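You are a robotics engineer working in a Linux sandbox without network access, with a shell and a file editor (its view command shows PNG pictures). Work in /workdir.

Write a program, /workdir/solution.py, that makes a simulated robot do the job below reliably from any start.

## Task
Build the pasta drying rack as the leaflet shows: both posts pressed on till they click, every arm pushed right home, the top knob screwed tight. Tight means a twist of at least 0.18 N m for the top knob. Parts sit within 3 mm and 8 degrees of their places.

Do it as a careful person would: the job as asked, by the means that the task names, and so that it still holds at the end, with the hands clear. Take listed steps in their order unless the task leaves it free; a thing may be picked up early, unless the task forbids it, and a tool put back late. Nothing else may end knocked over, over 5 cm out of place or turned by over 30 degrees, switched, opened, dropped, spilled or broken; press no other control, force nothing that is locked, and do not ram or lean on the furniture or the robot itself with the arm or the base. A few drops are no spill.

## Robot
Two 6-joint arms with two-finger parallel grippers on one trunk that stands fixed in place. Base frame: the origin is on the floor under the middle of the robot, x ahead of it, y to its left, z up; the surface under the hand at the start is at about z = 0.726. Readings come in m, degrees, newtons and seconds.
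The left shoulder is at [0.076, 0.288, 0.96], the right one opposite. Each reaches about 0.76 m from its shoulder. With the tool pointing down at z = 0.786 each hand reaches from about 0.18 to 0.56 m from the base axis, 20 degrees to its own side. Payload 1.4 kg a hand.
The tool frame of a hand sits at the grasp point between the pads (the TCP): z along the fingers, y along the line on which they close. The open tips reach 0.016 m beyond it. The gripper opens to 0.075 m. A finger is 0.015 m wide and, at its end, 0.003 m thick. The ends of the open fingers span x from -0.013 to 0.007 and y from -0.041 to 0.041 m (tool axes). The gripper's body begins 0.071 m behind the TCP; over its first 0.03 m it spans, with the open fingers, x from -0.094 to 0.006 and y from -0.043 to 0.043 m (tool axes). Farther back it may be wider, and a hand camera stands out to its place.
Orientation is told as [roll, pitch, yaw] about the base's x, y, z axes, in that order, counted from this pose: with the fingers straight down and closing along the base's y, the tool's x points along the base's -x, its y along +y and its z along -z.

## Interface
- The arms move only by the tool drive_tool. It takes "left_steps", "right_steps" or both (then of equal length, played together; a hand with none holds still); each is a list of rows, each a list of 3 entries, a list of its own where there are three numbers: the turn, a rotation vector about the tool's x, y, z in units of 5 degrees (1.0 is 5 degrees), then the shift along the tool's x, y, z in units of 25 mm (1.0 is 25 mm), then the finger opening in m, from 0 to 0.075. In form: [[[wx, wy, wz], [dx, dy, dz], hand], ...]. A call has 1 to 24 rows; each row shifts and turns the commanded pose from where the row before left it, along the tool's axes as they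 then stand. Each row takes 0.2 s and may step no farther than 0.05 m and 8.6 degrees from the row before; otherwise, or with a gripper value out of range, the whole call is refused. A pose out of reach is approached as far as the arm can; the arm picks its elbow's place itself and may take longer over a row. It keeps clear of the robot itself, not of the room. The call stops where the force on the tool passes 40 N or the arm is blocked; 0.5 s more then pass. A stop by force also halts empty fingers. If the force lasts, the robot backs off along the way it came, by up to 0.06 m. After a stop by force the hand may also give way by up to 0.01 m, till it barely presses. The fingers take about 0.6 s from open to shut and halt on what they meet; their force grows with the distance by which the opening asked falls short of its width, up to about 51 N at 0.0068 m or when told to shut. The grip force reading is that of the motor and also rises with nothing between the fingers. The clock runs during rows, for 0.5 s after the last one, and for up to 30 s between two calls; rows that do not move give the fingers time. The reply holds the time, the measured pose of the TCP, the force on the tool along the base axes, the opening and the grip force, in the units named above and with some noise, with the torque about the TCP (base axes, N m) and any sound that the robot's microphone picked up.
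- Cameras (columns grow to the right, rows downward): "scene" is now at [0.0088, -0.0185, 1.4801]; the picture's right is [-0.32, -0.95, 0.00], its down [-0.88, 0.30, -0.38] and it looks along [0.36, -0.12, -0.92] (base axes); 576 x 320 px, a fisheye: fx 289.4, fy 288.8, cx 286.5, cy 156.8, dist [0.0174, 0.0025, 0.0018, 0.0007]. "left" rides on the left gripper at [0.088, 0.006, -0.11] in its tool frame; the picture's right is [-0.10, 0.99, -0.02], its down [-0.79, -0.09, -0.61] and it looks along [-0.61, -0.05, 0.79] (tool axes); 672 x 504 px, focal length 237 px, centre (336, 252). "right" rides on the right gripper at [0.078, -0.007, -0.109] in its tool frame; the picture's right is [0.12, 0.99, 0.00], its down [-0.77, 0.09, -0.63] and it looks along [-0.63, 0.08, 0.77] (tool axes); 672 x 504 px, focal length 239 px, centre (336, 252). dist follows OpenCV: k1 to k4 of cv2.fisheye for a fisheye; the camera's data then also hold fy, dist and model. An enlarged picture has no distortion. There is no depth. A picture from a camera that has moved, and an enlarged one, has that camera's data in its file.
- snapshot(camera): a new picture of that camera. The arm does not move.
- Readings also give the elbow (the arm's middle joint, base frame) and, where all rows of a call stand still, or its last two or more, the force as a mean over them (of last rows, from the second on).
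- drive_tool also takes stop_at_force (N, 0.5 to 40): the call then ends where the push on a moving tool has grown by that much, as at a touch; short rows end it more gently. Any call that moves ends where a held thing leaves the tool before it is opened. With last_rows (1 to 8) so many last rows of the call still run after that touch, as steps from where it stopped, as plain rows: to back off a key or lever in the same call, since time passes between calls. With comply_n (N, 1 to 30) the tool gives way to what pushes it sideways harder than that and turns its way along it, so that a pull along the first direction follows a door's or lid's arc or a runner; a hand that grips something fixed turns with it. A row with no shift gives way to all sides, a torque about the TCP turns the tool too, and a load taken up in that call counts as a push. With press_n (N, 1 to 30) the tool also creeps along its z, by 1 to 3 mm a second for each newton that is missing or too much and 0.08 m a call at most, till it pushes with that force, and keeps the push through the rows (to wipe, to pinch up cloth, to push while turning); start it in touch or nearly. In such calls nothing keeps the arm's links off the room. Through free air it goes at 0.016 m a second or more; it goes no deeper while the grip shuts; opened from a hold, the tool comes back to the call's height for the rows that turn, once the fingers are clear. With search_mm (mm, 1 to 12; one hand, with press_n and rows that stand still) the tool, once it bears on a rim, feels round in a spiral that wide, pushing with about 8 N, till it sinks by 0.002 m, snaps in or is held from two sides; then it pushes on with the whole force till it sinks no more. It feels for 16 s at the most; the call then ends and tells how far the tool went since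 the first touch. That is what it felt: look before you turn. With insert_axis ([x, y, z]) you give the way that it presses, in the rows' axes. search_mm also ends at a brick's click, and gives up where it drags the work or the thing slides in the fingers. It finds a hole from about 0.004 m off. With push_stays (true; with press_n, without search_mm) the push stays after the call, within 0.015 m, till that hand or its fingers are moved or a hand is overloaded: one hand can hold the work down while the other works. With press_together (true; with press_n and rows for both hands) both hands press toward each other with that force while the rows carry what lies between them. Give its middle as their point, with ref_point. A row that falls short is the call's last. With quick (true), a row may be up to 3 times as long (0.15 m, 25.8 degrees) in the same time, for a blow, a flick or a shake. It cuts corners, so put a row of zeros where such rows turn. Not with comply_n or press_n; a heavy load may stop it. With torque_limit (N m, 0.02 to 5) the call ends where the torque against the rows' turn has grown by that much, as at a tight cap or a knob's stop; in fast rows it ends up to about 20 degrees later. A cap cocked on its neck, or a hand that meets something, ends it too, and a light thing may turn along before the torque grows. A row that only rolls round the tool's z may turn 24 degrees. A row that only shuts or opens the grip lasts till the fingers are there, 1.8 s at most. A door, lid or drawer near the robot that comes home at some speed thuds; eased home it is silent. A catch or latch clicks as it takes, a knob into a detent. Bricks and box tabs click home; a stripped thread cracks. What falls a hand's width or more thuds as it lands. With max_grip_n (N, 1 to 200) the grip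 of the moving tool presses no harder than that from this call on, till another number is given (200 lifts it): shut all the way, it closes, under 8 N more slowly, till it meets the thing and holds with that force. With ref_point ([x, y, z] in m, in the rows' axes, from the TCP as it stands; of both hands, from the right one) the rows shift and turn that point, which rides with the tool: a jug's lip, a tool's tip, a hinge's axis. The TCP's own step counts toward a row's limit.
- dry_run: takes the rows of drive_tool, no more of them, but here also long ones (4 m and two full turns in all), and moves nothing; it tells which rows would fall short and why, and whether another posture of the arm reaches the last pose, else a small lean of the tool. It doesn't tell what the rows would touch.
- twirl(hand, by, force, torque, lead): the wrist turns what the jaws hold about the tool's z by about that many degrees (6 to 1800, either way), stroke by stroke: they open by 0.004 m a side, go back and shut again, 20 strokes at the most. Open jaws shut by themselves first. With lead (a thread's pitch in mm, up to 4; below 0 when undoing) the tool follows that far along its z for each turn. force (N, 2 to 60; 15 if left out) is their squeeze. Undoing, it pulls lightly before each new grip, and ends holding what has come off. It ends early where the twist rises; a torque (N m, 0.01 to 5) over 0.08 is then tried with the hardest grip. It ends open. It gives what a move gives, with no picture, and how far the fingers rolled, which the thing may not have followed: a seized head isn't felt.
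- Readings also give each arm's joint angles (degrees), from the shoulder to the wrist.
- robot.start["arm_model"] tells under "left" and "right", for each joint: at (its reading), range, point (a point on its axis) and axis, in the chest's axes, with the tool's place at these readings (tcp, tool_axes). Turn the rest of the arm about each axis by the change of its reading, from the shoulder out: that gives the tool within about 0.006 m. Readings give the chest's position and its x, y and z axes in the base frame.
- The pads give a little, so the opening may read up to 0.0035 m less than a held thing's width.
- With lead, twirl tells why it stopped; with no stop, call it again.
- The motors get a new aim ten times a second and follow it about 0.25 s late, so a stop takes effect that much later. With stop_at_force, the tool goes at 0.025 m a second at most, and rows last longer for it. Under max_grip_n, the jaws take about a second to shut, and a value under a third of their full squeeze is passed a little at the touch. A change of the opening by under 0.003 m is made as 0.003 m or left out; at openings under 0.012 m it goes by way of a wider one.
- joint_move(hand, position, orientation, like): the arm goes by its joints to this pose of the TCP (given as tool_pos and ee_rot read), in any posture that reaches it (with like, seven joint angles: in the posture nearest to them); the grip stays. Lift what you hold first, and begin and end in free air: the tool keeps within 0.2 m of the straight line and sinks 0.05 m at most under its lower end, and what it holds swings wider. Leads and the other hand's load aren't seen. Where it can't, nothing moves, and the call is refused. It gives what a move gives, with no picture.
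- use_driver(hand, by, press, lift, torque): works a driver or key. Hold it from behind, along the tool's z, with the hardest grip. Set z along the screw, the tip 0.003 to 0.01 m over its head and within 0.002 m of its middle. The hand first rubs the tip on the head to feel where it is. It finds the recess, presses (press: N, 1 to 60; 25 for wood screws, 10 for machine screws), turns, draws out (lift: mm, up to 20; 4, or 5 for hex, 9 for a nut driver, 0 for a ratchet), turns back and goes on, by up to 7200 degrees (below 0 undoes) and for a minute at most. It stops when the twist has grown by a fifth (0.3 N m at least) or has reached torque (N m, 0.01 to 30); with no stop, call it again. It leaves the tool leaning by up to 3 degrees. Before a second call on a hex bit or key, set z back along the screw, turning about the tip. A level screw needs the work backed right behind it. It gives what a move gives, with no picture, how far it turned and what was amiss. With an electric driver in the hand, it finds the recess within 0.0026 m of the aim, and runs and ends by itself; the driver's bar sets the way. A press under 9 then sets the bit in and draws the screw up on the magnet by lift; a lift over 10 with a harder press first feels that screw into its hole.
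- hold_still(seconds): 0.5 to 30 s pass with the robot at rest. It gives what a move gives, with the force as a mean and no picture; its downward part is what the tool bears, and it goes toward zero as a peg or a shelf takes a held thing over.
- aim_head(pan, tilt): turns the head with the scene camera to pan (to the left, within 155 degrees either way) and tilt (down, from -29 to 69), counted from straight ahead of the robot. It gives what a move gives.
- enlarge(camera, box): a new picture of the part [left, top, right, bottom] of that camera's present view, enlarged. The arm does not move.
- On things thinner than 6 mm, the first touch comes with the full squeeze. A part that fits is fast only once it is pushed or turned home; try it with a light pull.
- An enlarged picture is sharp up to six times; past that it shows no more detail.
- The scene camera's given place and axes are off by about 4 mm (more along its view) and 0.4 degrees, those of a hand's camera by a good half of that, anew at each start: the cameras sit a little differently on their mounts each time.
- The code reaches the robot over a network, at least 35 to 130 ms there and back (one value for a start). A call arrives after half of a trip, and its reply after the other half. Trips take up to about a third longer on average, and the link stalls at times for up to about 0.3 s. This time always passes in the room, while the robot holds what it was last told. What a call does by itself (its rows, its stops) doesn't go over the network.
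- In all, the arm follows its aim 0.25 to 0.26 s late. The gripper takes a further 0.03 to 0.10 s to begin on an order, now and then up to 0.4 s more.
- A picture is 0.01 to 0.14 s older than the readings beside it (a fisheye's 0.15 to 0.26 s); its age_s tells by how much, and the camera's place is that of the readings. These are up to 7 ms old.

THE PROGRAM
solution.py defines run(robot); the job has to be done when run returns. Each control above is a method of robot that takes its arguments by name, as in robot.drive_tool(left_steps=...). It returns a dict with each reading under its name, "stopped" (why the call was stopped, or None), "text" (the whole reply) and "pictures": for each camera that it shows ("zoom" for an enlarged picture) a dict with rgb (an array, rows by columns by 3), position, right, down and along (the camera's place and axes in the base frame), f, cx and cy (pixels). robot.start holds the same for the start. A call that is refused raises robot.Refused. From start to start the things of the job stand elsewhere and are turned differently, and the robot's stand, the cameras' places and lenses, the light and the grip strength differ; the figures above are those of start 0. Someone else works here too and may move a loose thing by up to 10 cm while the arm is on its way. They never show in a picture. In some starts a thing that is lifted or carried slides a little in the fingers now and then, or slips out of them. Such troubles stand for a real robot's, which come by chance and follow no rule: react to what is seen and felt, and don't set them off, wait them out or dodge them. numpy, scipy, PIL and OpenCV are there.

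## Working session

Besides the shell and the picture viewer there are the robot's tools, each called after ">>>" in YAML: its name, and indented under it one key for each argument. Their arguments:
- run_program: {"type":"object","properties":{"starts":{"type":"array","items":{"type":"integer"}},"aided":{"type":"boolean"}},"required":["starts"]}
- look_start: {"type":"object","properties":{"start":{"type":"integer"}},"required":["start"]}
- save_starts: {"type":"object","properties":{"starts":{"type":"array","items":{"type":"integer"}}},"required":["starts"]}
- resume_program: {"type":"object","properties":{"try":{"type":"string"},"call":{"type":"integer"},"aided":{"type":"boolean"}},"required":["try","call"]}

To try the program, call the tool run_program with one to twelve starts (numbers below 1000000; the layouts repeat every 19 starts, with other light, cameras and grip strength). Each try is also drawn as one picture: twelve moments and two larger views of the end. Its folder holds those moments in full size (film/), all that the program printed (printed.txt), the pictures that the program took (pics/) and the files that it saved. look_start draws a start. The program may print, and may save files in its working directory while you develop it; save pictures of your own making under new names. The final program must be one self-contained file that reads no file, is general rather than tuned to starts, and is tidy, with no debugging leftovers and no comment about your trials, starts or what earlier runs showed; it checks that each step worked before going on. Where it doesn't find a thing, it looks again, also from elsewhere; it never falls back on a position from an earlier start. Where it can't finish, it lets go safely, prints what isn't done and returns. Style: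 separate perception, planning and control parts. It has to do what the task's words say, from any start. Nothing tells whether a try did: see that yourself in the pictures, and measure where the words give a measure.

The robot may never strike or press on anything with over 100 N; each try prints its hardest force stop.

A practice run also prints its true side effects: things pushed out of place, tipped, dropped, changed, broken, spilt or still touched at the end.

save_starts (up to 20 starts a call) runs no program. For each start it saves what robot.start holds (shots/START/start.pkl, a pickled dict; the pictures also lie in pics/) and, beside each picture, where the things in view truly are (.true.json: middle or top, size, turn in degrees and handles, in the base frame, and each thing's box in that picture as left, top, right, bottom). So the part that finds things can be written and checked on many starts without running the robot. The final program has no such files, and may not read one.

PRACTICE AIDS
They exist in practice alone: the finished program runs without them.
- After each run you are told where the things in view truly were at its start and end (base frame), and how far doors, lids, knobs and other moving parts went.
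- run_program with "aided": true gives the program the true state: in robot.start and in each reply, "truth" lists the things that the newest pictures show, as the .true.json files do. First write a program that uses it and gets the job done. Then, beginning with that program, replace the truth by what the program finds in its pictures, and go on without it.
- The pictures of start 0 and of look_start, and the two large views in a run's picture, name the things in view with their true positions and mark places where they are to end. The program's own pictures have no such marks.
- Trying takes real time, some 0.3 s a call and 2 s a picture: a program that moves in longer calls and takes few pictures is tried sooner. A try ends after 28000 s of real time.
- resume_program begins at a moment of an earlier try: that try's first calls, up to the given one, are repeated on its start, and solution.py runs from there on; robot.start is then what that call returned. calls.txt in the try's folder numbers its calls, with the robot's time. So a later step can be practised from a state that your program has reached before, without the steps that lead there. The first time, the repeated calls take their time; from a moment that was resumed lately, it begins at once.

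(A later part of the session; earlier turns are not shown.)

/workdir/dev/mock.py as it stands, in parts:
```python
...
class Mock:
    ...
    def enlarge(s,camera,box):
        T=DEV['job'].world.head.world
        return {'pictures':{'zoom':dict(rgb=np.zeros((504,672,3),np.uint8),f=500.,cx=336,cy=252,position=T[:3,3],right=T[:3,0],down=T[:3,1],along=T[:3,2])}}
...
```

```bash
cd /workdir && cat src/e_survey.py src/c_world.py
```

```text
# ======================================================================================
# Perception: finding the parts on the table
# ======================================================================================


class PlanView:
    """Pictures laid onto a level plane, with maps of brightness and colour relative to the table's."""

    STEP = 2 * MM

    def __init__(self, pictures, z):
        x, y = np.meshgrid(np.arange(0.1, 0.95, self.STEP), np.arange(-0.7, 0.7, self.STEP), indexing="ij")
        self.grid, self.eye = np.stack([x, y, np.full_like(x, z)], -1), pictures[0].camera.world[:3, 3]
        colour, total = 0, 1e-9
        for picture in pictures:
            pixels = picture.project(self.grid)
            weight = np.minimum(pixels, picture.size - 1 - pixels).min(-1, keepdims=True).clip(0) ** 2
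            colour, total = colour + weight * tone(picture.sample(1.0, pixels)), total + weight
        seen = total[..., 0] > 0.1
        colour = np.float32((colour / total - np.median((colour / total)[seen], 0)) * seen[..., None])
        self.light, self.warm, self.purple = colour[..., 0], colour[..., 1], -colour[..., 1] / 2 - colour[..., 2]

    def _blur(self, image, metres):
        return cv2.GaussianBlur(image, (0, 0), metres / self.STEP)

    def _peaks(self, score, least, apart):
        size = 2 * int(apart / self.STEP) + 1
        rows, columns = np.nonzero((score >= cv2.dilate(score, np.ones((size, size)))) & (score > least))
        order = np.argsort(-score[rows, columns])
        return list(zip(rows[order], columns[order]))

    def spots(self, image, radius, least):
        """Points where a round patch stands out from its surroundings, the clearest first."""
        score = self._blur(image, 0.5 * radius) - self._blur(image, 1.3 * radius)
        return [self.grid[at] for at in self._peaks(score, least, 1.5 * radius)]

    def holes(self, radius):
        """Points that are darker than a whole ring round them, the clearest first."""
        size = round(radius / self.STEP)
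        ring = cv2.circle(np.zeros((2 * size + 1,) * 2, np.uint8), (size, size), size, 1)
        return [self.grid[at] for at in self._peaks(cv2.erode(self.light, ring) - self._blur(self.light, 2.5 * MM), 0.1, radius)]

    def bars(self, image, length, width, least, headings=np.arange(0, 180, 3) * DEG):
        """Middles and headings of bars that stand out from both their sides, the clearest first."""
        rows, columns = image.shape
        side = int(np.hypot(rows, columns))
        a, b, band = (2 * int(size / self.STEP / 2) + 1 for size in (length, width, 6 * MM))
        best, way = np.zeros_like(image), np.zeros_like(image)
        for angle in headings:
            M = cv2.getRotationMatrix2D((columns / 2, rows / 2), 90 - angle / DEG, 1)
            M[:, 2] += (side - columns) / 2, (side - rows) / 2
            turned = cv2.warpAffine(image, M, (side, side))
            flanks = [np.roll(cv2.blur(turned, (a, band)), k * (b // 2 + band), 0) for k in (-1, 1)]
            score = cv2.blur(turned, (a, b)) - np.maximum(*flanks)
            score = cv2.warpAffine(score, M, (columns, rows), flags=cv2.WARP_INVERSE_MAP | cv2.INTER_LINEAR)
            way[score > best] = angle
            best = np.maximum(best, score)
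        return [(self.grid[at], float(way[at])) for at in self._peaks(best, least, 6 * MM)]

    def board(self):
        """The pose of the middle of the board's far edge and the board's width, or None."""
        mask = cv2.morphologyEx(np.uint8(self.purple > 0.13), cv2.MORPH_OPEN, np.ones((3, 3)))
        mask[self.grid[..., 0] < 0.2] = 0
        count, labels, stats, _ = cv2.connectedComponentsWithStats(mask)
        if count < 2 or stats[1:, 4].max() * self.STEP ** 2 < 0.05:
            return None
        points = self.grid[labels == 1 + stats[1:, 4].argmax()]
        centre, size, angle = cv2.minAreaRect(np.float32(points[:, :2]))
        angle = wrap(angle * DEG + (size[0] > size[1]) * np.pi / 2, np.pi)
        return shift(*centre, points[0, 2]) @ turn(2, angle) @ shift(min(size) / 2 * X), max(size)

    def lifted(self, point, z):
        """The point at height z that looks as if it lay at this point of the plane."""
        return self.eye + (point - self.eye) * (z - self.eye[2]) / (point[2] - self.eye[2])

    def at(self, image, points):
        """The values of a map where these points appear."""
        flat = self.eye + (points - self.eye) * (self.grid[0, 0, 2] - self.eye[2]) / (points - self.eye)[:, 2:]
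        cells = np.clip(np.round((flat - self.grid[0, 0])[:, :2] / self.STEP), 0, np.array(image.shape) - 1)
        return image[tuple(cells.astype(int).T)]


def best_fit(pictures, part, guesses, unsure, blockers, capture=True, favour=0):
    """Fits a part from each guessed pose and leaves it where most edges agree, the first by favour. Returns their share."""
    results = []
    for guess in guesses:
        part.world = guess
        near = [p for p in pictures if p.shows(p.project(part.corners)).any()]
        fit = Fit(near, [part], {part: unsure(part)}, blockers).run(capture)
        bare = sum(Trace(p, part, [part]).seen for p in near)
        results.append((fit.certainty(part, 0.35) * min(1, 2 * sum(t.seen for t in fit.traces) / (bare + 1)), part.local))
    share, part.local = max(results, key=lambda result: result[0] + favour * (result is results[0]))
    return share


def spun(T, count=4):
    """A six-sided part's pose turned about its own axis to all that look different."""
    return [T @ turn(2, k * np.pi / 3 / count) for k in range(count)]


def loose_spread(part):
    """How far a loose part may lie from a first guess: it may rest on the board's edge or on a rail."""
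    tilt = {"foot": 0.3, "arm": 0.5, "long post": 1.0}.get(part.kind, 5.0)
    along = (0, 0, 8 * (part.shape.pale and abs(part.world[2, 2]) < 0.5))
    return part.level_spread(3, 0.25 * tilt, tilt, 8) + spread(along, (0, 0, 10))


class Survey:
    """Finds loose things in pictures: colour suggests places, and a part's edges have to confirm them."""

    ENOUGH, SURE = 0.6, 0.76

    def __init__(self, world, pictures):
        self.world, self.pictures, self.kit = world, pictures, world.kit
        self.view = PlanView(pictures, world.top + 12 * MM)
        self.pale = cv2.morphologyEx(self.view.warm, cv2.MORPH_TOPHAT, np.ones((31, 31))).clip(0, 0.7)

    def _standing(self, seed, height, yaws, flipped=None):
        """Poses of an upright part that shows the seed at this height of its own."""
        ground = self.world.ground(self.view.lifted(seed, self.world.top + height * MM))
        at = self.view.lifted(seed, ground + height * self.kit.mm)
        over = np.eye(4) if flipped is None else shift(flipped * self.kit.mm * Z) @ turn(0, np.pi)
        return [shift(at[0], at[1], ground) @ turn(2, yaw * DEG) @ over for yaw in yaws]

    def _lying(self, seed, height, middles, headings):
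        """Poses of a lying part that shows the seed so far along its axis; across the board's edge it slants."""
        poses = []
        for middle, way in itertools.product(middles, headings):
            back, front = (self.world.ground(seed + k * (20 + middle) * MM * turn(2, way)[:3, 0]) for k in (-1, 1))
            rests = {(self.world.ground(seed), 0), ((back + front) / 2, np.arctan2(front - back, 2 * middle * MM))}
            for ground, slant in rests:
                at = self.view.lifted(seed, ground + height * self.kit.mm)
                poses.append(shift(at) @ turn(2, way) @ turn(1, np.pi / 2 - slant) @ shift(-middle * self.kit.mm * Z))
        return poses

    def _rods(self, seed, way, notched):
        """Poses of an arm that shows as a bar at the seed: in the rails' notches, or else on whatever lies under it."""
        world, mm = self.world, self.kit.mm
        a, b = ends = [seed + k * 70 * mm * turn(2, way)[:3, 0] for k in (-1, 1)]
        for _ in range(2):
            a, b = map(self.view.lifted, ends, [world.top + 14 * mm] * 2 if notched else world.bed(a, b, 5.5 * mm))
        return [frame(b - a, -Z, (a + b) / 2) @ shift(-middle * mm * Z) for middle in (70, 52, 88)]

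    def _seeds(self, kind):
        """Places that look like this kind of part, each with poses to try there; usual poses come first."""
        view, mm, all_round = self.view, self.kit.mm, np.arange(0, 360, 24) * DEG
        if kind == "arm":
            bars = view.bars(self.pale, 140 * mm, 10 * mm, 0.12)
            return [(at, self._rods(at, way, self.world.notched(at, way))) for at, way in bars]
        if kind == "long post":
            return [(at, self._lying(at, 13, (80, 62, 98), [way, way + np.pi]))
                    for at, way in view.bars(self.pale, 128 * mm, 26 * mm, 0.15, np.arange(0, 180, 6) * DEG)]
        if kind in ("foot", "hub"):
            around = wreath((55 if kind == "foot" else 15) * mm, 0, 0, 12)[:, :3]
            holes = [at for at in view.holes(11 * mm) if np.mean(view.at(view.purple, at + around) < 0.22) > 0.8]
            usual = [(at, self._standing(at, Kit.HEIGHT[kind], (0, 20, 40))) for at in holes]
            rare = [(at, self._standing(at, 24.3, (0, 20, 40), 24.3)
                     + self._lying(view.lifted(at, at[2] + 26 * mm), 26.25, [14], all_round)) for at in holes]
            return usual + rare * (kind == "hub")
        blobs = view.spots(self.pale, 15 * mm, 0.1)
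        if kind == "short post":
            return [(at, self._standing(at, 22, (0, 30)) + self._lying(at, 13, (20, 36), all_round)) for at in blobs]
        return ([(at, self._standing(at, 15, [0])) for at in blobs]
                + [(at, self._standing(at, 15, [0], 27.7) + self._lying(at, 15, [15], all_round[::2])) for at in blobs])

    def _taken(self, points, others):
        """The share of these points at which a known part accounts for what is seen."""
        far = np.array([self.view.lifted(point, self.world.top - 20 * MM) for point in points])
        covers = [p.shape.hides(place(inv(p.world), self.view.eye), place(inv(p.world), far), 2 * MM) for p in others]
        return np.mean(np.any(covers, 0))

    def _filled(self, part):
        """How well the inside of a part's outline has the colour of its wood."""
        inside = np.r_[part.balls[:, :3], (0.3 * part.middle + 0.7 * part.corners)[::4]]
        wood = self.view.at(self.pale, inside) > 0.15 if part.shape.pale else self.view.at(self.view.purple, inside) < 0.22
        return min(1.0, wood.mean() / (0.5 if part.kind == "arm" else 0.7 if part.shape.pale else 0.92))

    def find(self, kind, count, unsure=loose_spread):
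        """Up to so many parts of a kind that the world doesn't know of yet, the surest first."""
        found, blockers = {}, self.world.bodies()
        for at, guesses in self._seeds(kind):
            sure = [part for part in found if found[part] > self.SURE]
            if len(sure) >= count:
                break
            part = Part(kind, self.kit, guesses[0])
            claim = part.balls[::4, :3] if kind == "arm" else [at]
            if not self.world.plausible(at) or self._taken(claim, self.world.parts + sure) > 0.4:
                continue
            share = best_fit(self.pictures, part, guesses, unsure, blockers)
            for _ in range(2 * (share > self.ENOUGH / 2)):
                share = best_fit(self.pictures, part, spun(part.world, 1 if kind in ("arm", "knob") else 4), unsure, blockers)
            share *= self._filled(part)
            rivals = [other for other in found if self._taken(claim, [other]) > 0.4]
            if share > max([self.ENOUGH] + [found[other] for other in rivals]):
                found = {**{other: found[other] for other in found if other not in rivals}, part: share}
                part.share = share
        return sorted(found, key=found.get, reverse=True)[:count]

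    def gauge(self):
        """The kit's scale at which the foot stands on the board, or None if the foot isn't seen."""
        eye = self.view.eye
        sight = lambda part: spread((0, 0, 25), 0, inv(part.world) @ frame(eye - part.middle, X, part.middle))
        for foot in self.find("foot", 1, lambda part: loose_spread(part) + sight(part)):
            return self.kit.mm / MM * (eye[2] - self.world.top) / (eye[2] - foot.world[2, 3])

    def leaflet(self):
        """The pose of the middle of the leaflet's lower edge, or None."""
        view, board = self.view, self.world.board.world
        behind = place(inv(board), view.grid)[..., 0] - Kit.BOARD[0] * self.kit.mm
        edges = cv2.Canny(np.uint8(np.clip(128 + 100 * view.light, 0, 255)), 20, 40) * (behind > 0.012) * (behind < 0.35)
        edges = cv2.dilate(edges, np.ones((3, 1)))
        lines = cv2.HoughLinesP(edges, 1, DEG / 4, 80, minLineLength=80, maxLineGap=3)
        poses, steps, window = [], np.arange(-0.4, 0.4, view.STEP), np.ones(int(Leaflet.WIDTH / view.STEP))
        for u0, v0, u1, v1 in [] if lines is None else lines[:, 0]:
            a, b = view.grid[v0, u0], view.grid[v1, u1]
            line, way = (a + b) / 2 + np.outer(steps, unit(b - a)), wrap(heading(b - a) - np.pi / 2, np.pi)
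            cover = np.convolve(view.at(edges, line) > 0, window / len(window), "same")
            if cover.max() > 0.8 and abs(way - heading(board[:3, 0])) < 45 * DEG:
                poses.append(shift(view.lifted(line[cover > cover.max() - 0.01].mean(0), self.world.table)) @ turn(2, way))
        return min(poses, key=lambda T: (T[:3, 3] - board[:3, 3]) @ board[:3, 0], default=None)


def camera_pose(data):
    rotation = Rotation.from_matrix(np.c_[data["right"], data["down"], data["along"]])
    return pose(rotation.as_matrix(), data["position"])


def solid(pieces, rods, slack):
    """A piece of the robot: convex pieces, and rods (two ends and a radius, in mm) that stand in for them."""
    shape = Shape(slack=slack * MM)
    for corners in pieces:
        shape.add_piece(corners)
    shape.balls = np.vstack([beads(*rod) for rod in rods]) * MM
    return shape


def finger_shape(side):
    sections = [box(x, (side * 1.4, side * thick), [z]) for z, x, thick in
                ((16, (-6, 7), 3), (-15, (-37, 9), 8), (-38, (-60, 10), 17), (-71, (-94, 13), 28))]
    sections[-1] = np.r_[sections[-1], box((-93, 12), (side * 1.4, side * 28), [-57])]
    rods = [((0, side * 3, 10), (3, side * 6, -20), 6), ((-10, side * 3, 0), (-30, side * 5, -30), 6),
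            ((0, side * 10, -35), (-35, side * 10, -45), 11), ((0, side * 14, -62), (-80, side * 14, -64), 14)]
    return solid([np.r_[a, b] for a, b in zip(sections, sections[1:])], rods, 1.5)


class Hand:
    """What is known of one arm: its joints and their errors, its camera, its shape and what it holds."""

    OPEN = 0.075

    def __init__(self, name, start):
        self.name, self.side = name, 1 if name == "left" else -1
        self.kinematics = Kinematics(name, start["chest position"])
        self.zero, self.flex = np.zeros(6), np.zeros(6)
        self.stiction = np.tile([1.6, 1.2, 1.0, 1.15, 1.1, 1.2], (2, 1))
        self.opening, self.aim = self.OPEN, None
        self.held = self.origin = self.mate = None
        palm = solid([box((-94, 13), (-45, 45), (-92, -60)), box((-90, -60), (-20, 20), (-115, -90)),
                      prism(2, (-44, 0, 0), 30, (-200, -90)), box((-20, 80), (-6, 6), (-133, -121))],
                     [((-5, y, -78), (-76, y, -78), 19) for y in (-27, 0, 27)] + [((-44, 0, -100), (-44, 0, -170), 34)], 4)
        self.wrist = Node(np.eye(4))
        self.tool = Node(np.eye(4), self.wrist, palm)
        self.mount = inv(read_pose(start, name)) @ camera_pose(start["pictures"][name])
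        housing = solid([box((-15, 15), (-15, 15), (-36, -2))], [((0, 0, -18), (0, 0, -18), 22)], 1)
        self.camera = Node(self.mount, self.tool, housing)
        self.fingers = [Node(np.eye(4), self.tool, finger_shape(side)) for side in (1, -1)]
        self.limbs = [Node(np.eye(4), None, shape) for shape in (
            solid([prism(2, (0, 0, 0), 45, (0, 305))], [((0, 0, 40), (0, 0, 264), 48)], 8),
            solid([box((-40, 275), (-38, 38), (25, 92))], [((0, 0, 40), (245, 0, 60), 42)], 8),
            solid([prism(2, (74, 0, 0), 33, (-45, 80)), box((0, 74), (-38, 38), (-30, 60))], [((74, 0, -15), (74, 0, 50), 36)], 8))]
        self.update(start)

    def update(self, reply):
        self.reading = read_pose(reply, self.name)
        rounded, grain = np.delete(reply[self.name + "_joint angles"], 2) * DEG, units(0.1, 0.1)
        slopes = np.r_[self.kinematics.jacobian(rounded) / grain[:, None], np.eye(6) / grain[3]]
        misses = np.r_[difference(self.reading, self.kinematics.forward(rounded)) / grain, np.zeros(6)]
        self.joints = rounded + np.linalg.lstsq(slopes, misses, rcond=None)[0]
        self.width = reply[self.name + "_width"]
        self.force = np.array(reply.get(self.name + "_mean force", reply[self.name + "_force"]))
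        self.torque = np.array(reply[self.name + "_ft_torque"])
        frames = self.links(self.joints)
        self.wrist.local = frames[-1]
        for limb, T in zip(self.limbs, frames[1:]):
            limb.local = T
        for finger, side in zip(self.fingers, (1, -1)):
            finger.local = shift(side * self.width / 2 * Y)

    def links(self, joints):
        return self.kinematics.links(joints + self.zero - self.flex)

    def pose_at(self, joints):
        """Where the tool truly is at these joint readings."""
        return self.links(joints)[-1] @ self.tool.local

    def solve(self, T):
        """The joint readings at which the tool truly has this pose."""
        return self.kinematics.inverse(T @ inv(self.tool.local)) - self.zero + self.flex

    def ease(self, T):
        return self.kinematics.margin(self.solve(T))

    def carry(self, part):
        part.attach(self.tool)
        self.held, self.origin = part, part.world

    @property
    def point(self):
        """The frame that matters in a move, in the tool's frame: that of the held part, if any."""
        return self.held.local if self.held else np.eye(4)

    @property
    def bodies(self):
        return [self.tool, self.camera, *self.fingers, *self.limbs]


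class World:
    """Everything that is known about the robot and the work."""

    def __init__(self, start):
        self.hands = [Hand(name, start) for name in HANDS]
        self.head = Node(camera_pose(start["pictures"]["scene"]))
        self.scene = Node(np.eye(4), self.head)
        self.plate = Node(shift(start["chest position"]), None, solid(
            [box((-100, 157), (-410, 410), (-90, -70))], [((145, -400, -80), (145, 400, -80), 14)], 6))
        self.kit = Kit(1.0)
        self.board = Part("board", self.kit, shift(0.73 * Z))
        self.leaflet = None
        self.parts = []

    @property
    def top(self):
        return self.board.local[2, 3]

    @property
    def table(self):
        return self.top - Kit.BOARD_THICK * self.kit.mm

    def ground(self, points):
        """The height of the board or of the table under these points."""
        inside = np.abs(place(inv(self.board.world), points)[..., :2]) < np.array(Kit.BOARD) * self.kit.mm
        return self.table + (self.top - self.table) * inside.all(-1)

    def notched(self, point, way):
        """Whether a drying arm with this middle and heading would lie in the notches of the rails."""
        x, y = place(inv(self.board.world), point)[:2] / self.kit.mm
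        return 137 < abs(y) < 357 and abs(x + 24) < 47 and abs(wrap(way - heading(self.board.world[:3, 0]), np.pi)) < 8 * DEG

    def bed(self, a, b, radius):
        """The heights of the two ends of a rod that lies from a to b on whatever is there."""
        points, steps, rises = np.linspace(a, b, 29), np.linspace(-1, 1, 29), np.linspace(-35, 35, 141) * MM
        balls = np.vstack([part.balls for part in self.parts + [self.board] if part.parent is None])
        overlap = np.square(balls[:, 3] + radius) - np.square(norm(points[:, None, :2] - balls[:, :2]))
        floor = np.maximum(self.ground(points) + radius, np.where(overlap > 0, balls[:, 2] + np.sqrt(overlap.clip(0)), 0).max(1))
        middles = (floor - np.outer(rises, steps)).max(1)
        return middles.min() + rises[middles.argmin()] * steps[[0, -1]]

    def plausible(self, point):
        """Whether a loose part may be seen at this point of the table."""
        near = np.abs(place(inv(self.board.world), point)[:2]) < np.array(Kit.BOARD) * self.kit.mm + 0.25
        back = inv(self.plate.world)
        hidden = self.plate.shape.hides(place(back, self.scene.world[:3, 3]), place(back, [point]), 0)[0]
        return near.all() and not hidden and not (self.leaflet and self.leaflet.covers(point))

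    def bodies(self):
        return self.parts + [self.plate] + [body for hand in self.hands for body in hand.bodies]

    def loose(self, kind):
        return self.on(None, kind)

    def on(self, under, kind):
        return [part for part in self.parts if part.kind == kind and part.parent is under]

    def arm_in(self, hub, hole):
        """The arm in a hub's hole, or None."""
        way = self.kit.mouth(hole)[:3, 2]
        return next((arm for arm in self.on(hub, "arm") if arm.seat[:3, 2] @ way > 0.9), None)

    @property
    def foot(self):
        return next((part for part in self.parts if part.kind == "foot"), None)

    @property
    def rack(self):
        return self.carried(self.foot)

    def carried(self, node):
        """The parts that move with this node."""
        return [part for part in self.parts if node in part.chain()]

    def other(self, hand):
        return self.hands[hand is self.hands[0]]
```

```bash
cd /workdir && cat dev/lg dev/mk dev/t.py; ls runs | tail -14; for s in 103 104 105 106 107 108 109 110 111 112 113 120; do echo "== $s"; dev/lg 048_start$s | grep -E "tighten|snap|Trouble|left the tool" | cut -c1-220; done
```

```text
#!/bin/sh
# dev/lg RUN [extra grep -v pattern]
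grep -v " tap ${2:+\\|$2}" /workdir/runs/$1*/dev.txt | sed 's/np.float64//g;s/array//g;s/  */ /g;s/\[ /[/g' | cut -c1-${W:-190}
#!/bin/sh
cd /workdir; cat src/[a-z]_*.py dev/base.py dev/harness.py dev/steps.py ${1:-dev/t.py} > solution.py; python -m py_compile solution.py
def run(robot):
    job=DEV['job']=Job(Proxy(robot));_p=Job.prepare
    Job.prepare=lambda s:(_p(s),save(s,'cal'))
    job.work();job.leave();save(job,'end');say('undone:',job.undone())
046_start102
047_start0
048_start103
048_start104
048_start105
048_start106
048_start107
048_start108
048_start109
048_start110
048_start111
048_start112
048_start113
048_start120
== 103
#97 drive_tool {'heard': 'snap'}
#406 Trouble: a pose was out of reach
#555 drive_tool {'stopped': 'stopped in row 10 (left hand): the held thing left the tool; the commanded pose is now the measured one', 'stopped in row 10 (left hand)': 'the held thing left t
#555 Trouble: stopped in row 10 (left hand): the held thing left the tool; the commanded pose is now the measured one
#575 Trouble: the arm isn't where it was
#590 Trouble: the arm isn't where it was
#605 Trouble: the arm isn't where it was
#620 Trouble: the arm isn't where it was
#635 Trouble: the arm isn't where it was
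#650 Trouble: the arm isn't where it was
== 104
#91 Trouble: the foot isn't where it was put
#167 drive_tool {'heard': 'snap'}
#173 Trouble: no free route for the left hand
#197 Trouble: no free route for the right hand
#208 Trouble: no free route for the left hand
#332 Trouble: the arm has slipped
#701 drive_tool {'heard': 'snap'}
#1146 tighten 16 0.09 [0.04 0.03 0.05 0.07 0.05 0.04 0.02 0.08 0.09 0.03 0.02 0.01 0.04 0.03 0.04 0. 0. ]
#1199 tighten 18 0.1 [0.05 0.05 0.03 0.04 0.05 0.05 0.03 0. 0.01 0. 0.04 0.02 0.02 0.02 0. 0.02 -0.01]
#1439 tighten 20 0.1 [0.32 0.2 0.25 0.37 0.41 0.46 0.51]
== 105
#149 drive_tool {'heard': 'snap'}
#371 Trouble: the arm doesn't go in
#693 Trouble: the arm doesn't go in
#880 drive_tool {'stopped': 'stopped in row 10 (right hand): the held thing left the tool; the commanded pose is now the measured one', 'stopped in row 10 (right hand)': 'the held thing left
#880 Trouble: stopped in row 10 (right hand): the held thing left the tool; the commanded pose is now the measured one
#900 Trouble: the arm isn't where it was
#915 Trouble: the arm isn't where it was
#930 Trouble: the arm isn't where it was
#945 Trouble: the arm isn't where it was
#960 Trouble: the arm isn't where it was
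#975 Trouble: the arm isn't where it was
== 106
#112 drive_tool {'heard': 'snap'}
#590 Trouble: the left hand can't reach along its line
#656 drive_tool {'heard': 'snap'}
#1307 tighten 16 0.09 [0.3 0.36 0.44 0.45 0.39 0.31 0.28]
== 107
#108 drive_tool {'heard': 'snap'}
#490 Trouble: the short post isn't where it was
#539 drive_tool {'heard': 'snap'}
#1008 Trouble: a pose was out of reach
#1272 Trouble: a pose was out of reach
#1351 tighten 16 0.14 [0.27 0.31 0.33 0.35 0.35 0.32 0.28]
== 108
#124 drive_tool {'heard': 'snap'}
#507 drive_tool {'heard': 'snap'}
#1204 tighten 16 0.12 [0.27 0.32 0.37 0.45 0.46 0.48 0.48]
== 109
#138 drive_tool {'heard': 'snap'}
#545 drive_tool {'heard': 'snap'}
#563 drive_tool {'stopped': 'stopped in row 6 (right hand): the held thing left the tool; the commanded pose is now the measured one', 'stopped in row 6 (right hand)': 'the held thing left t
#563 Trouble: stopped in row 6 (right hand): the held thing left the tool; the commanded pose is now the measured one
#1257 tighten 16 0.11 [0.24 0.29 0.35 0.4 0.46 0.46 0.43]
== 110
#79 Trouble: no free route for the left hand
#159 drive_tool {'heard': 'snap'}
#270 Trouble: stopped in row 5 (left hand): the arm was blocked (arm near the other arm); the commanded pose is now the measured one
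#605 Trouble: the short post and its seat aren't both seen
#661 Trouble: the short post and its seat aren't both seen
#709 Trouble: the short post and its seat aren't both seen
#761 drive_tool {'heard': 'snap'}
#1424 tighten 16 0.11 [0.31 0.4 0.45 0.49 0.45 0.52 0.51]
== 111
#113 drive_tool {'heard': 'snap'}
#311 Trouble: the arm can't be brought to its seat as it is held
#328 Trouble: the arm can't be brought to its seat as it is held
#489 Trouble: the arm doesn't go in
#726 Trouble: the arm doesn't go in
#835 drive_tool {'heard': 'snap'}
#869 Trouble: the hub and its seat aren't both seen
#1018 Trouble: stopped in row 6 (left hand): the arm was blocked (arm near the other arm); the commanded pose is now the measured one
#1526 tighten 16 0.11 [0.25 0.35 0.42 0.37 0.24 0.35 0.33]
== 112
#108 drive_tool {'heard': 'snap'}
#512 drive_tool {'heard': 'snap'}
#1090 tighten 16 0.1 [0.03 0.02 -0.02 0.02 -0.01 -0.02 -0.01 0.02 0.01 -0.03 0. -0.04 -0.01 -0.03 -0.02 -0.03 -0.02]
#1196 tighten 18 0.1 [0.28 0.31 0.34 0.35 0.28 0.15 0.07 0.11 0.08 0.27 0.4 0.42]
== 113
#143 drive_tool {'heard': 'snap'}
#536 drive_tool {'heard': 'snap'}
#1172 tighten 16 0.11 [0.21 0.29 0.34 0.38 0.41 0.46 0.51]
#1180 Trouble: the rack isn't as it was
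#1191 Trouble: the rack isn't seen standing
#1197 Trouble: the rack isn't seen standing
#1203 Trouble: the rack isn't seen standing
#1209 Trouble: the rack isn't seen standing
#1215 Trouble: the rack isn't seen standing
#1221 Trouble: the rack isn't seen standing
== 120
#139 drive_tool {'heard': 'snap'}
#166 Trouble: the hub and its seat aren't both seen
#552 drive_tool {'heard': 'snap'}
#1035 tighten 16 0.1 [0.01 0.02 0.01 0. 0.01 -0.01 0.01 0.03 0.02 0. 0.02 0.01 -0.02 0.03 -0.03 0. 0. ]
#1263 tighten 18 0.1 [0.17 0.28 0.32 0.36 0.39 0.46 0.46]
```

```bash
cd /workdir && dev/lg 048_start103 'lean\|creep' | awk -F'[# ]' '$2>=395 && $2<=592' | cut -c1-230
```

```text
#396 look 0.99(84)/0.95(447) 1.00(34)/0.86(23) [-1. -0. 16.6 0.6 -0.4 0.4] doubt 0.24 [327.4 63.4 747.5]
#400 look 0.92(84)/0.95(447) 1.00(33)/0.94(21) [0.2 -0.2 16.9 0.1 -0.6 0.4] doubt 0.26 [327.5 63.4 747.5]
#405 drive_tool {'right hand out of reach, approached as far as the arm can': 'row 2 (row 2: the arm would meet the other arm; short by 0.005 m and 1.0 degrees)'}
#406 Trouble: a pose was out of reach
#406 checkpoint trouble406 t=928 cpu=53
#422 find turn [0.5 0.52 0.55 0.56 0.56 0.91 0.91 0.91 0.67 0.55 0.47 0.48 0.46 0.46 0.47]
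#422 recovered {}
#422 face -0.17572461483351096 [-1.957 0.217 -0. ]
#426 in hand arm 0.92 [-0. 0. -0.3 0.1 0.3 -0. ]
#428 look 0.93(84)/0.94(747) 1.00(24)/0.88(23) [0.5 1.2 40.5 1.1 -0.4 -0.2] doubt 0.30 [327.5 63.4 747.6]
#435 look 0.88(90)/0.95(733) 1.00(33)/0.88(21) [0.8 -1. 18. 0.2 -0.3 0.5] doubt 0.24 [327.4 63.3 747.6]
#438 look 0.83(95)/0.95(731) 1.00(33)/0.94(21) [-0.1 0.1 17. 0.3 0.1 0.7] doubt 0.24 [327.7 63.5 747.6]
#446 look 0.89(95)/0.95(728) 1.00(27)/0.00(0) [0. -0.2 9.7 2.4 -0.4 -0.4] doubt 1.71 [327.2 63.6 747.5]
#446 hold arm left 1.6 115.8 tilt 220 29 [0.308 0.149 0.908]
#450 rack 0.88(632)/0.94(888) [326.9 63.6 747.6] lon0.3 arm1.3 arm8.6(0.79,0.59,35) arm0.6 hub0.3
#452 take arm (([0.4, 0.2, 0.8, 0.1, 0.2, 0.1]), 0.0097)
#472 rack 0.93(937)/0.91(571)/0.93(879) [331. 67.9 747.6] lon0.3 arm0.7(0.89,0.96,31) arm0.8 arm0.6(0.99,0.94,34) arm0.6 hub0.2
#476 pair True [0. -0. 0.7 1.7 -0. 0. ] [0.1 0.3 0.6 -0.3 -0. 0. ]
#476 checkpoint pair7 t=1126 cpu=62
#476 face -63.293198118416456 [-5.43 -4.117 -0. ]
#476 hold hub right 0.1 16.8 tilt 140 69 [0.332 0.068 0.901]
#480 rack 0.91(903)/0.93(710) [330.7 67.7 747.6] lon0.3 arm0.7 arm0.9 arm0.9 arm0.9 hub0.2
#484 take hub (([0.7, -0.2, 0.2, 0.1, 0. , -0. ]), 0.0515)
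#494 rack 0.86(881)/0.84(201) [328.5 65.1 747.6] lon0.3 arm1.1 arm0.8 arm0.9 arm0.9 hub0.1
#496 face -0.7838593045433974 [-2.813 -1.489 -0. ]
#496 hold arm left 3.8 84.3 tilt 115 29 [0.295 0.296 0.746]
#498 hold arm right 1.9 91.5 tilt 260 29 [0.349 -0.151 0.746]
#501 locate arm 0.98(128) 0.98(404) 0.98 [-0.5 -1. -0.1 -0.6 0.1 -0.4]
#502 locate arm 0.90(131) 0.92(430) 0.81 [-2.8 -1.9 -2.6 0.6 -0.4 -0.1]
#506 take arm (([-0.7, 0.8, -0.7, -0.3, -0.4, -0.2]), 0.0096) (([-0.4, -0.4, 0.5, -0.2, -0.3, -0.1]), 0.0099)
#508 in hand arm 0.97 [-1.3 0.5 1.4 -0.3 0.5 0.8]
#509 in hand arm 0.95 [-1.7 0.1 3.3 -0.2 1.2 0.2]
#512 in hand arm 0.99 [-0.4 0.1 0. 0.1 -0.2 -0. ]
#515 in hand arm 0.92 [-0.6 0. 0.5 -0.1 -0.1 0.1]
#517 look 0.92(296)/0.93(860) 0.99(53)/0.96(68) [3.5 -0.5 38. -0.5 -2.2 0.3] doubt 0.64 [328.2 64.7 747.7]
#523 look 0.96(447)/0.93(858) 0.99(63)/0.94(73) [1.2 0.1 17.4 0.1 0.2 0.1] doubt 0.32 [328.1 64.7 747.8]
#526 look 0.95(458)/0.93(863) 0.99(63)/0.95(73) [0.2 -0.2 16.9 -0. 0.6 0.4] doubt 0.32 [328.2 64.8 747.8]
#532 look 0.95(519)/0.94(815) 1.00(47)/1.00(57) [0.8 -0.2 11.2 4.3 -0.4 0.2] doubt 0.71 [328.1 62.4 747.8]
#534 look 0.00(0)/0.95(840) 0.97(21)/0.00(0) [1.9 -4.8 38. 4.2 -1.3 -1.1] doubt 2.55 [328.1 62.5 747.8]
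#541 look 0.94(16)/0.95(762) 0.99(25)/1.00(12) [0.6 -0.4 18.4 0.2 -0.4 0.5] doubt 1.31 [328.2 62.5 747.7]
#549 look 0.99(29)/0.95(742) 0.96(22)/0.00(0) [0.7 -0.7 10.4 -0.5 -0. -0.5] doubt 2.29 [328.1 62.5 747.7]
#555 drive_tool {'stopped': 'stopped in row 10 (left hand): the held thing left the tool; the commanded pose is now the measured one', 'stopped in row 10 (left hand)': 'the held thing left t
#555 Trouble: stopped in row 10 (left hand): the held thing left the tool; the commanded pose is now the measured one
#555 checkpoint trouble555 t=1305 cpu=67
#571 find turn [0.22 0.22 0.22 0.21 0.22 0.22 0.23 0.21 0.19 0.19 0.18 0.18 0.17 0.17 0.18]
#571 find turn [0.49 0.49 0.5 0.5 0.51 0.52 0.55 0.66 0.66 0.87 0.87 0.59 0.54 0.52 0.49]
#571 recovered {}
#571 face -13.905670970262431 [20.406 -71.22 -0. ]
#571 hold arm left 3.3 72.8 tilt 220 29 [0.341 0.266 0.753]
#574 locate arm 0.08(90) 0.71(667) 0.08 [-2.2 -0.7 1. -0.5 0.5 -0.1]
#575 locate arm 0.09(120)/0.43(112) 0.69(695)/0.89(1160) 0.25 [-2.3 -0.8 1. -0.5 0.5 -0.1]
#575 Trouble: the arm isn't where it was
#575 checkpoint trouble575 t=1366 cpu=89
#586 find turn [0.5 0.51 0.51 0.52 0.54 0.61 0.66 0.94 0.7 0.56 0.53 0.52 0.49 0.48 0.48]
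#586 recovered {}
#586 face -13.905087073470495 [20.453 -71.185 -0. ]
#586 hold arm left 3.6 109.9 tilt 125 29 [0.342 0.267 0.753]
#589 locate arm 0.12(126) 0.71(620) 0.12 [3.2 0.6 0.1 -0.2 -0.3 -0.1]
#590 locate arm 0.08(126)/0.59(119) 0.71(620)/0.90(1369) 0.33 [3.2 0.7 0. -0.2 -0.3 -0.1]
#590 Trouble: the arm isn't where it was
#590 checkpoint trouble590 t=1394 cpu=98
```

View /workdir/runs/048_start103/film.png

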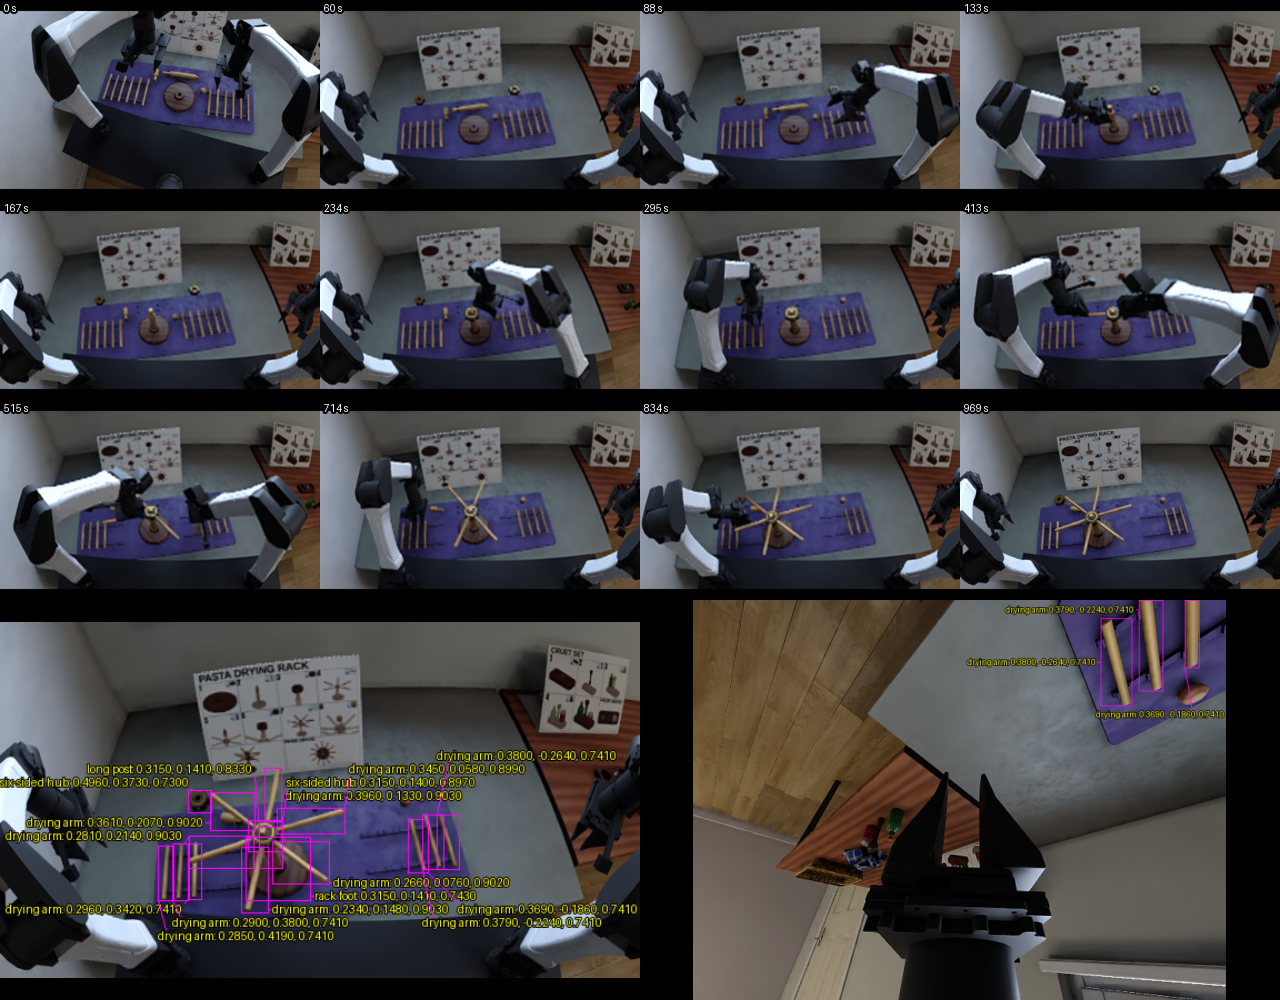

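```bash
cd /workdir && dev/lg 048_start103 | awk -F'[# ]' '$2>=526 && $2<=556' | cut -c1-230; echo; dev/lg 048_start105 | awk -F'[# ]' '$2>=820 && $2<=902' | cut -c1-230; sed -n 548,560p runs/048_start103/calls.txt
```

```text
#526 look 0.95(458)/0.93(863) 0.99(63)/0.95(73) [0.2 -0.2 16.9 -0. 0.6 0.4] doubt 0.32 [328.2 64.8 747.8]
#527 creep [0.6 1.1 13.6 0.2 0.4 0.3]
#528 creep [0.8 2.6 11.1 0.3 0.4 0.5]
#529 lean 0.0 True [1.1 1.6 8.5 0. -0.1 0.4] [-2.27 1.41 -2.08]
#530 lean 0 True [1. 0.8 9.6 -0.2 -0. 0.5] [-4.66 -0.51 -1.95]
#532 look 0.95(519)/0.94(815) 1.00(47)/1.00(57) [0.8 -0.2 11.2 4.3 -0.4 0.2] doubt 0.71 [328.1 62.4 747.8]
#534 look 0.00(0)/0.95(840) 0.97(21)/0.00(0) [1.9 -4.8 38. 4.2 -1.3 -1.1] doubt 2.55 [328.1 62.5 747.8]
#541 look 0.94(16)/0.95(762) 0.99(25)/1.00(12) [0.6 -0.4 18.4 0.2 -0.4 0.5] doubt 1.31 [328.2 62.5 747.7]
#542 creep [-0.6 -0.8 15.9 0.1 0.3 0.3]
#543 creep [0.4 0.7 14.3 0.2 0.7 0.5]
#544 creep [0.5 0.6 13.1 0.1 0.2 0.9]
#545 lean 0.0 True [0.5 -2. 11.6 -0.1 -0.1 0. ] [-4.08 -6.07 -2.26]
#546 lean 0.75 True [0.2 -1.7 8.4 0.1 -0.1 -0.2] [-3.17 -5.27 -2.06]
#547 lean 0 True [1.1 -1.1 10.6 0.1 -0.2 -0.3] [-5.03 -5.13 -2.15]
#549 look 0.99(29)/0.95(742) 0.96(22)/0.00(0) [0.7 -0.7 10.4 -0.5 -0. -0.5] doubt 2.29 [328.1 62.5 747.7]
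#550 lean 3.5999999999999996 True [0.5 0.1 8.6 0.2 -0.1 -0.1] [-0.4 -0.2 8.1 -0.4 0. -0.1] [3.68 5.14 0.8 ] [2.96 -1.61 1.01]
#551 lean 7.800000000000001 True [0.8 -1. 7.2 -0.5 -0.1 0.3] [0.5 1.3 8.5 0.4 -0.5 0.1] [-2.13 10.3 0.21] [1.98 -10.24 1.33]
#552 lean 12 True [1.4 -0.8 6.4 -1. -0.2 10.4] [1.6 3.6 5.1 1. -0.1 10.3] [-8.35 9.24 -1.21] [8.96 -7.04 2.08]
#553 lean 12 True [-0. -1.8 3.1 -0.6 0.2 -9.5] [2.6 6.5 2.9 1.2 -0. -8.9] [1.68 12.01 1.53] [-3.34 -15.66 -3.12]
#554 lean 13 True [1.8 -3.3 2.6 -0.8 -0.4 9.5] [0.3 7.3 1. 1.8 0.2 10.7] [-8.48 10.32 -0.27] [9.39 -7.59 2.21]
#555 drive_tool {'stopped': 'stopped in row 10 (left hand): the held thing left the tool; the commanded pose is now the measured one', 'stopped in row 10 (left hand)': 'the held thing left t
#555 Trouble: stopped in row 10 (left hand): the held thing left the tool; the commanded pose is now the measured one
#555 checkpoint trouble555 t=1305 cpu=67

#822 look 0.87(41)/0.93(796) 1.00(54)/0.91(29) [-0.4 1.8 17.3 -0.2 -0.1 -0. ] doubt 0.27 [351.7 -34.4 750.6]
#827 look 0.93(40)/0.93(791) 0.98(53)/0.86(28) [-0.1 -1. 18. -0.3 -0.4 -0.5] doubt 0.28 [351.7 -34.4 750.6]
#830 look 0.88(45)/0.93(801) 0.99(53)/0.81(30) [0.1 0.2 18.4 -0.3 -0.6 -0.1] doubt 0.30 [352.1 -34.1 750.6]
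#831 creep [0.8 1. 16.3 0. -0.1 0.1]
#832 creep [0.1 -0. 14.6 -0. 0.3 -0.1]
#833 creep [0.1 1.2 12.2 -0. -0.3 -0.5]
#834 lean 0.0 True [0.1 1.9 10.3 0.2 -0.2 -0. ] [-4.47 3.89 -2.31]
#835 lean 0 True [0.6 -0.1 11.5 -0.1 -0.3 0. ] [-3.71 2.45 -1.36]
#837 look 0.91(55)/0.93(758) 0.99(38)/1.00(12) [2.6 -0.5 10.4 2. -0.8 -0.2] doubt 1.61 [352.1 -34.1 750.6]
#839 look 0.85(9)/0.91(825) 0.98(25)/0.92(27) [1.4 -3.2 40.4 1.3 -0.7 -0.7] doubt 0.45 [352.2 -34.1 750.6]
#846 look 0.91(10)/0.92(796) 0.98(20)/0.83(28) [-0.3 -1. 17.7 -0.1 -0.1 0.6] doubt 0.30 [352. -34. 750.6]
#850 look 0.78(16)/0.92(804) 0.98(19)/0.85(26) [-1.7 -0.4 18.2 1.4 -0.1 -0.6] doubt 0.27 [352.1 -34. 750.6]
#854 look 0.75(13)/0.92(793) 0.98(21)/0.84(26) [1.7 0.7 17.7 0.1 -0.4 0.1] doubt 0.30 [352. -34. 750.7]
#858 look 0.86(13)/0.92(793) 0.96(19)/0.83(27) [0.6 -0.1 17.2 0. -0.2 0. ] doubt 0.29 [352. -34. 750.7]
#859 creep [-0.4 0.7 15.3 0.1 0.4 -0. ]
#860 creep [0.3 -0.5 13.6 0.2 -0.4 0.4]
#861 creep [0.6 -0.5 11.3 0.1 0.1 0.2]
#862 lean 0.0 True [0.6 -1.1 8.8 -0.2 -0.1 0.1] [-3.95 -3.35 -2.43]
#863 lean 0 True [0.7 -0.6 9.5 -0.1 -0.1 0.1] [-2.66 -1.74 -2.28]
#865 look 0.84(22)/0.93(764) 0.96(13)/1.00(12) [0.9 -0.7 9.4 -0.7 -0.1 0.9] doubt 1.77 [352.4 -33.9 750.7]
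#866 lean 3.5999999999999996 True [1.6 0.5 8.4 0.3 -0.1 -0.2] [0.7 -1.7 8.6 -0.4 -0.3 0. ] [5.43 0.92 2.1 ] [-4.74 -6.84 -2.44]
#867 lean 7.800000000000001 True [2.4 1.1 8.6 -0.3 -0.3 0.3] [0.5 -1.7 8.8 -0.2 -0.3 -0.1] [-2.13 12.44 -2.23] [-4.2 -10.04 -0.92]
#868 lean 12 True [3. 0. 7.3 -0.5 -0.3 9.9] [0.8 -2.7 4.6 -0.2 -0.1 9.7] [-5.81 13.9 -2.99] [3.97 -10.26 2.92]
#869 lean 12 True [1.3 -1.3 5.4 -0.7 -0.3 -10. ] [0.7 -1.5 3.4 0.2 0.1 -10.3] [5.61 9.55 3.41] [-6.96 -12.92 -1.53]
#870 lean 13 True [1.1 -0.4 4.3 -0.4 -0.2 9.9] [1.3 -2.3 1.4 0.2 -0.3 9.5] [-6.49 15.34 -1.95] [4.04 -11.23 3.28]
#871 lean 13 True [-0.6 -1.1 2. -0.8 0.2 -9.8] [-0.5 0.3 1.1 0.2 -0. -9.9] [5.32 10.29 3.67] [-6.96 -13.99 -1.33]
#872 lean 14 True [-0.3 -0.2 2.1 -0.2 -0.5 9.9] [0.3 -0.9 -2. 0.1 -0.2 9.8] [-6.41 17.17 -1.5 ] [3.98 -12.43 3.37]
#873 lean 14 True [-0.8 -2.2 0.4 -0.8 0.1 -9.9] [-0.4 1.4 -0.7 0.1 -0.1 -9.7] [5.42 12.14 4.52] [-6.79 -15.14 -2.09]
#874 lean 15 True [-0.7 -0.8 0.5 -0.2 -0.2 9.5] [0.9 0.2 -1.9 0.5 -0.6 10. ] [-6.25 17.61 -1.05] [4.77 -12.93 3.98]
#875 lean 15 True [-0.8 -2.6 -0.8 -1. -0.1 -10.1] [-0.4 1.7 -1.3 0.2 -0.2 -9.8] [6.04 13.08 4.37] [-7.27 -16.06 -1.13]
#876 lean 16 True [-0.5 -1.4 -0.5 -0.4 -0.3 9.7] [0.7 0.3 -2.2 0.5 -0.3 9.6] [-6.4 18.77 -1.18] [4.25 -14.18 3.73]
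#877 lean 16 True [-0.6 -3.4 -2.9 -0.9 -0. -10.2] [-0.9 1.8 -0.9 0.2 -0.2 -9.6] [5.65 13.62 4.39] [-7.21 -16.66 -1.3 ]
#878 lean 16 True [-0.8 -2.1 -2.3 -0.2 -0. 9.4] [0.7 0.8 -2.5 0.4 -0.4 10. ] [-6.21 18.21 -1.66] [4.6 -14.2 4.1]
#879 lean 16 True [-1.3 -3.5 -4.1 -1.1 0.2 -10. ] [-1.2 2.9 -1.2 0.4 -0.1 -9.3] [5.8 13.49 3.88] [-7.23 -16.41 -1.54]
#880 drive_tool {'stopped': 'stopped in row 10 (right hand): the held thing left the tool; the commanded pose is now the measured one', 'stopped in row 10 (right hand)': 'the held thing left
#880 Trouble: stopped in row 10 (right hand): the held thing left the tool; the commanded pose is now the measured one
#880 checkpoint trouble880 t=2047 cpu=100
#896 find turn [0.3 0.3 0.29 0.29 0.3 0.29 0.28 0.31 0.28 0.29 0.26 0.29 0.32 0.32 0.31]
#896 find turn [0.5 0.53 0.52 0.55 0.56 0.68 0.78 0.74 0.57 0.48 0.49 0.5 0.5 0.51 0.49]
#896 recovered {}
#896 face 1.7048642250105979 [3.802 51.149 -0. ]
#896 hold arm right 1.0 98.0 tilt 130 29 [0.428 -0.196 0.752]
#899 locate arm 0.06(25) 0.81(216) 0.06 [0.3 -1.7 -1. -0.2 -0.4 0.3]
#900 locate arm 0.06(24)/0.71(62) 0.81(214)/0.83(869) 0.39 [0.3 -1.5 -1.1 -0.1 -0.3 0.3]
#900 Trouble: the arm isn't where it was
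#900 checkpoint trouble900 t=2100 cpu=121
548 770.6 s enlarge
549 770.7 s enlarge
550 772.7 s drive_tool
551 774.1 s drive_tool
552 776.2 s drive_tool
553 778.8 s drive_tool
554 781.5 s drive_tool
555 784.5 s drive_tool
556 785.9 s drive_tool
557 787.4 s drive_tool
558 789.8 s drive_tool
559 791.2 s drive_tool
560 792.6 s drive_tool
```

```bash
cd /workdir && ls runs/048_start103 | grep -v '^[fk][0-9]' ; cat dev/harness.py; cat dev/ld.py; dev/lg 048_start105 | grep -E "hold arm" | tail -9
```

```text
calls.txt
ck_cal.pkl
ck_end.pkl
ck_hub3.pkl
ck_long2.pkl
ck_pair5.pkl
ck_pair7.pkl
ck_trouble406.pkl
ck_trouble555.pkl
ck_trouble575.pkl
ck_trouble590.pkl
ck_trouble605.pkl
ck_trouble620.pkl
ck_trouble635.pkl
ck_trouble650.pkl
dev.txt
film
film.png
jl.txt
pics
printed.txt
solution.py

class _P(pickle.Pickler):
    def persistent_id(s,o):
        if isinstance(o,Proxy): return 'robot'
        if isinstance(o,type) and globals().get(o.__name__) is o: return o.__name__
class _U(pickle.Unpickler):
    def persistent_load(s,p): return DEV.get('robot') if p=='robot' else globals()[p]
DEV={'n':0,'img':0};T0=time.time()
STD=('tool_pos','ee_rot','force','ft_torque','width','joint angles','elbow','chest','head pan','time_s','text','pictures','joints allow','truth','times; it has','stops so far','taken')
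def log(*a):
    with open('dev.txt','a') as f: print('#%d'%DEV['n'],*a,file=f)
def say(*a): print('#%d'%DEV['n'],*a);log(*a)
class Proxy:
    def __init__(s,r): s._r=r;s.start=r.start;s.Refused=r.Refused;DEV['robot']=s
    def __getattr__(s,name):
        def f(**k):
            DEV['n']+=1;r=getattr(s._r,name)(**k)
            x={a:b for a,b in r.items() if b is not None and not any(t in a for t in STD)}
            if name=='drive_tool' and DEV.get('job'):
                with open('jl.txt','a') as f:
                    for h in DEV['job'].world.hands:
                        if h.name+'_steps' in k: print(DEV['n'],h.side,int(h.held is not None),*h.kinematics.inverse(h.aim),*h.kinematics.inverse(read_pose(r,h.name)),*r.get(h.name+'_mean force',r[h.name+'_force']),*r[h.name+'_ft_torque'],*np.delete(r[h.name+'_joint angles'],2),*r['chest position'],*np.ravel(r['chest axes']),file=f)
            if x: (say if DEV.get('loud') else log)(name,str(x)[:500])
            return r
        return f
def save(job,tag):
    with open(f'ck_{tag}.pkl','wb') as f: _P(f).dump((DEV['n'],job))
    log('checkpoint',tag,'t=%.0f'%(time.time()-T0),'cpu=%.0f'%time.process_time())
def load(path):
    import glob
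    with open(glob.glob('/workdir/runs/'+path.replace('/','*/ck_')+'.pkl')[0],'rb') as f: DEV['n'],job=_U(f).load()
    DEV['job']=job;upgrade(job)
    for h in job.world.hands:
        if not hasattr(h,'stiction'): h.stiction=np.tile([1.6, 1.2, 1.0, 1.15, 1.1, 1.2], (2, 1))
        if DEV.get('mock'): DEV['robot']._r.state(h)
    return job
def show(fit,tag=''):
    for i,p in enumerate(fit.pictures): cv2.imwrite('f%04d_%03d_%s%d.jpg'%(DEV['n'],DEV['img'],tag,i),draw(fit,p),[1,92])
    if DEV.get('keep',1):
        for p in fit.pictures: p._levels={}
        with open('k%04d_%03d_%s.pkl'%(DEV['n'],DEV['img'],tag),'wb') as f: _P(f).dump((fit,DEV['job'].world))
    DEV['img']+=1
def mm(T): return (gap(T)/units(1,1)).round(1)
import glob,sys,os
os.environ["OPENBLAS_NUM_THREADS"]="1"
for f in sorted(glob.glob('/workdir/src/[a-z]_*.py'))+['/workdir/dev/base.py','/workdir/dev/harness.py','/workdir/dev/steps.py']: exec(compile(open(f).read(),f,'exec'))
#747 hold arm left 0.6 119.5 tilt 210 29 [0.353 0.066 0.918]
#798 hold arm left 2.0 97.0 tilt 250 29 [0.385 0.185 0.748]
#800 hold arm right 2.4 97.6 tilt 250 29 [0.374 -0.277 0.748]
#896 hold arm right 1.0 98.0 tilt 130 29 [0.428 -0.196 0.752]
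#911 hold arm right 0.9 99.0 tilt 220 29 [0.428 -0.197 0.752]
#926 hold arm right 1.5 110.1 tilt 230 29 [0.428 -0.197 0.752]
#941 hold arm right 1.8 110.1 tilt 130 29 [0.428 -0.197 0.752]
#956 hold arm right 2.0 86.9 tilt 220 29 [0.428 -0.198 0.752]
#971 hold arm right 2.1 99.9 tilt 120 29 [0.428 -0.197 0.752]
```

```bash
cd /workdir && cp -r src /tmp/src_ctx8 && cat > dev/u.py <<'E'
def run(robot):
    s=robot.start
    print({k:v for k,v in s.items() if any(t in k for t in ('width','grip','stopped','tool_pos','heard'))})
    for c in ('left','right','scene'): robot.snapshot(camera=c)
    robot.enlarge(camera='left',box=[200,150,470,352])
    robot.enlarge(camera='scene',box=[140,80,400,280])
E
dev/mk dev/u.py
```

```text
(no output)
```

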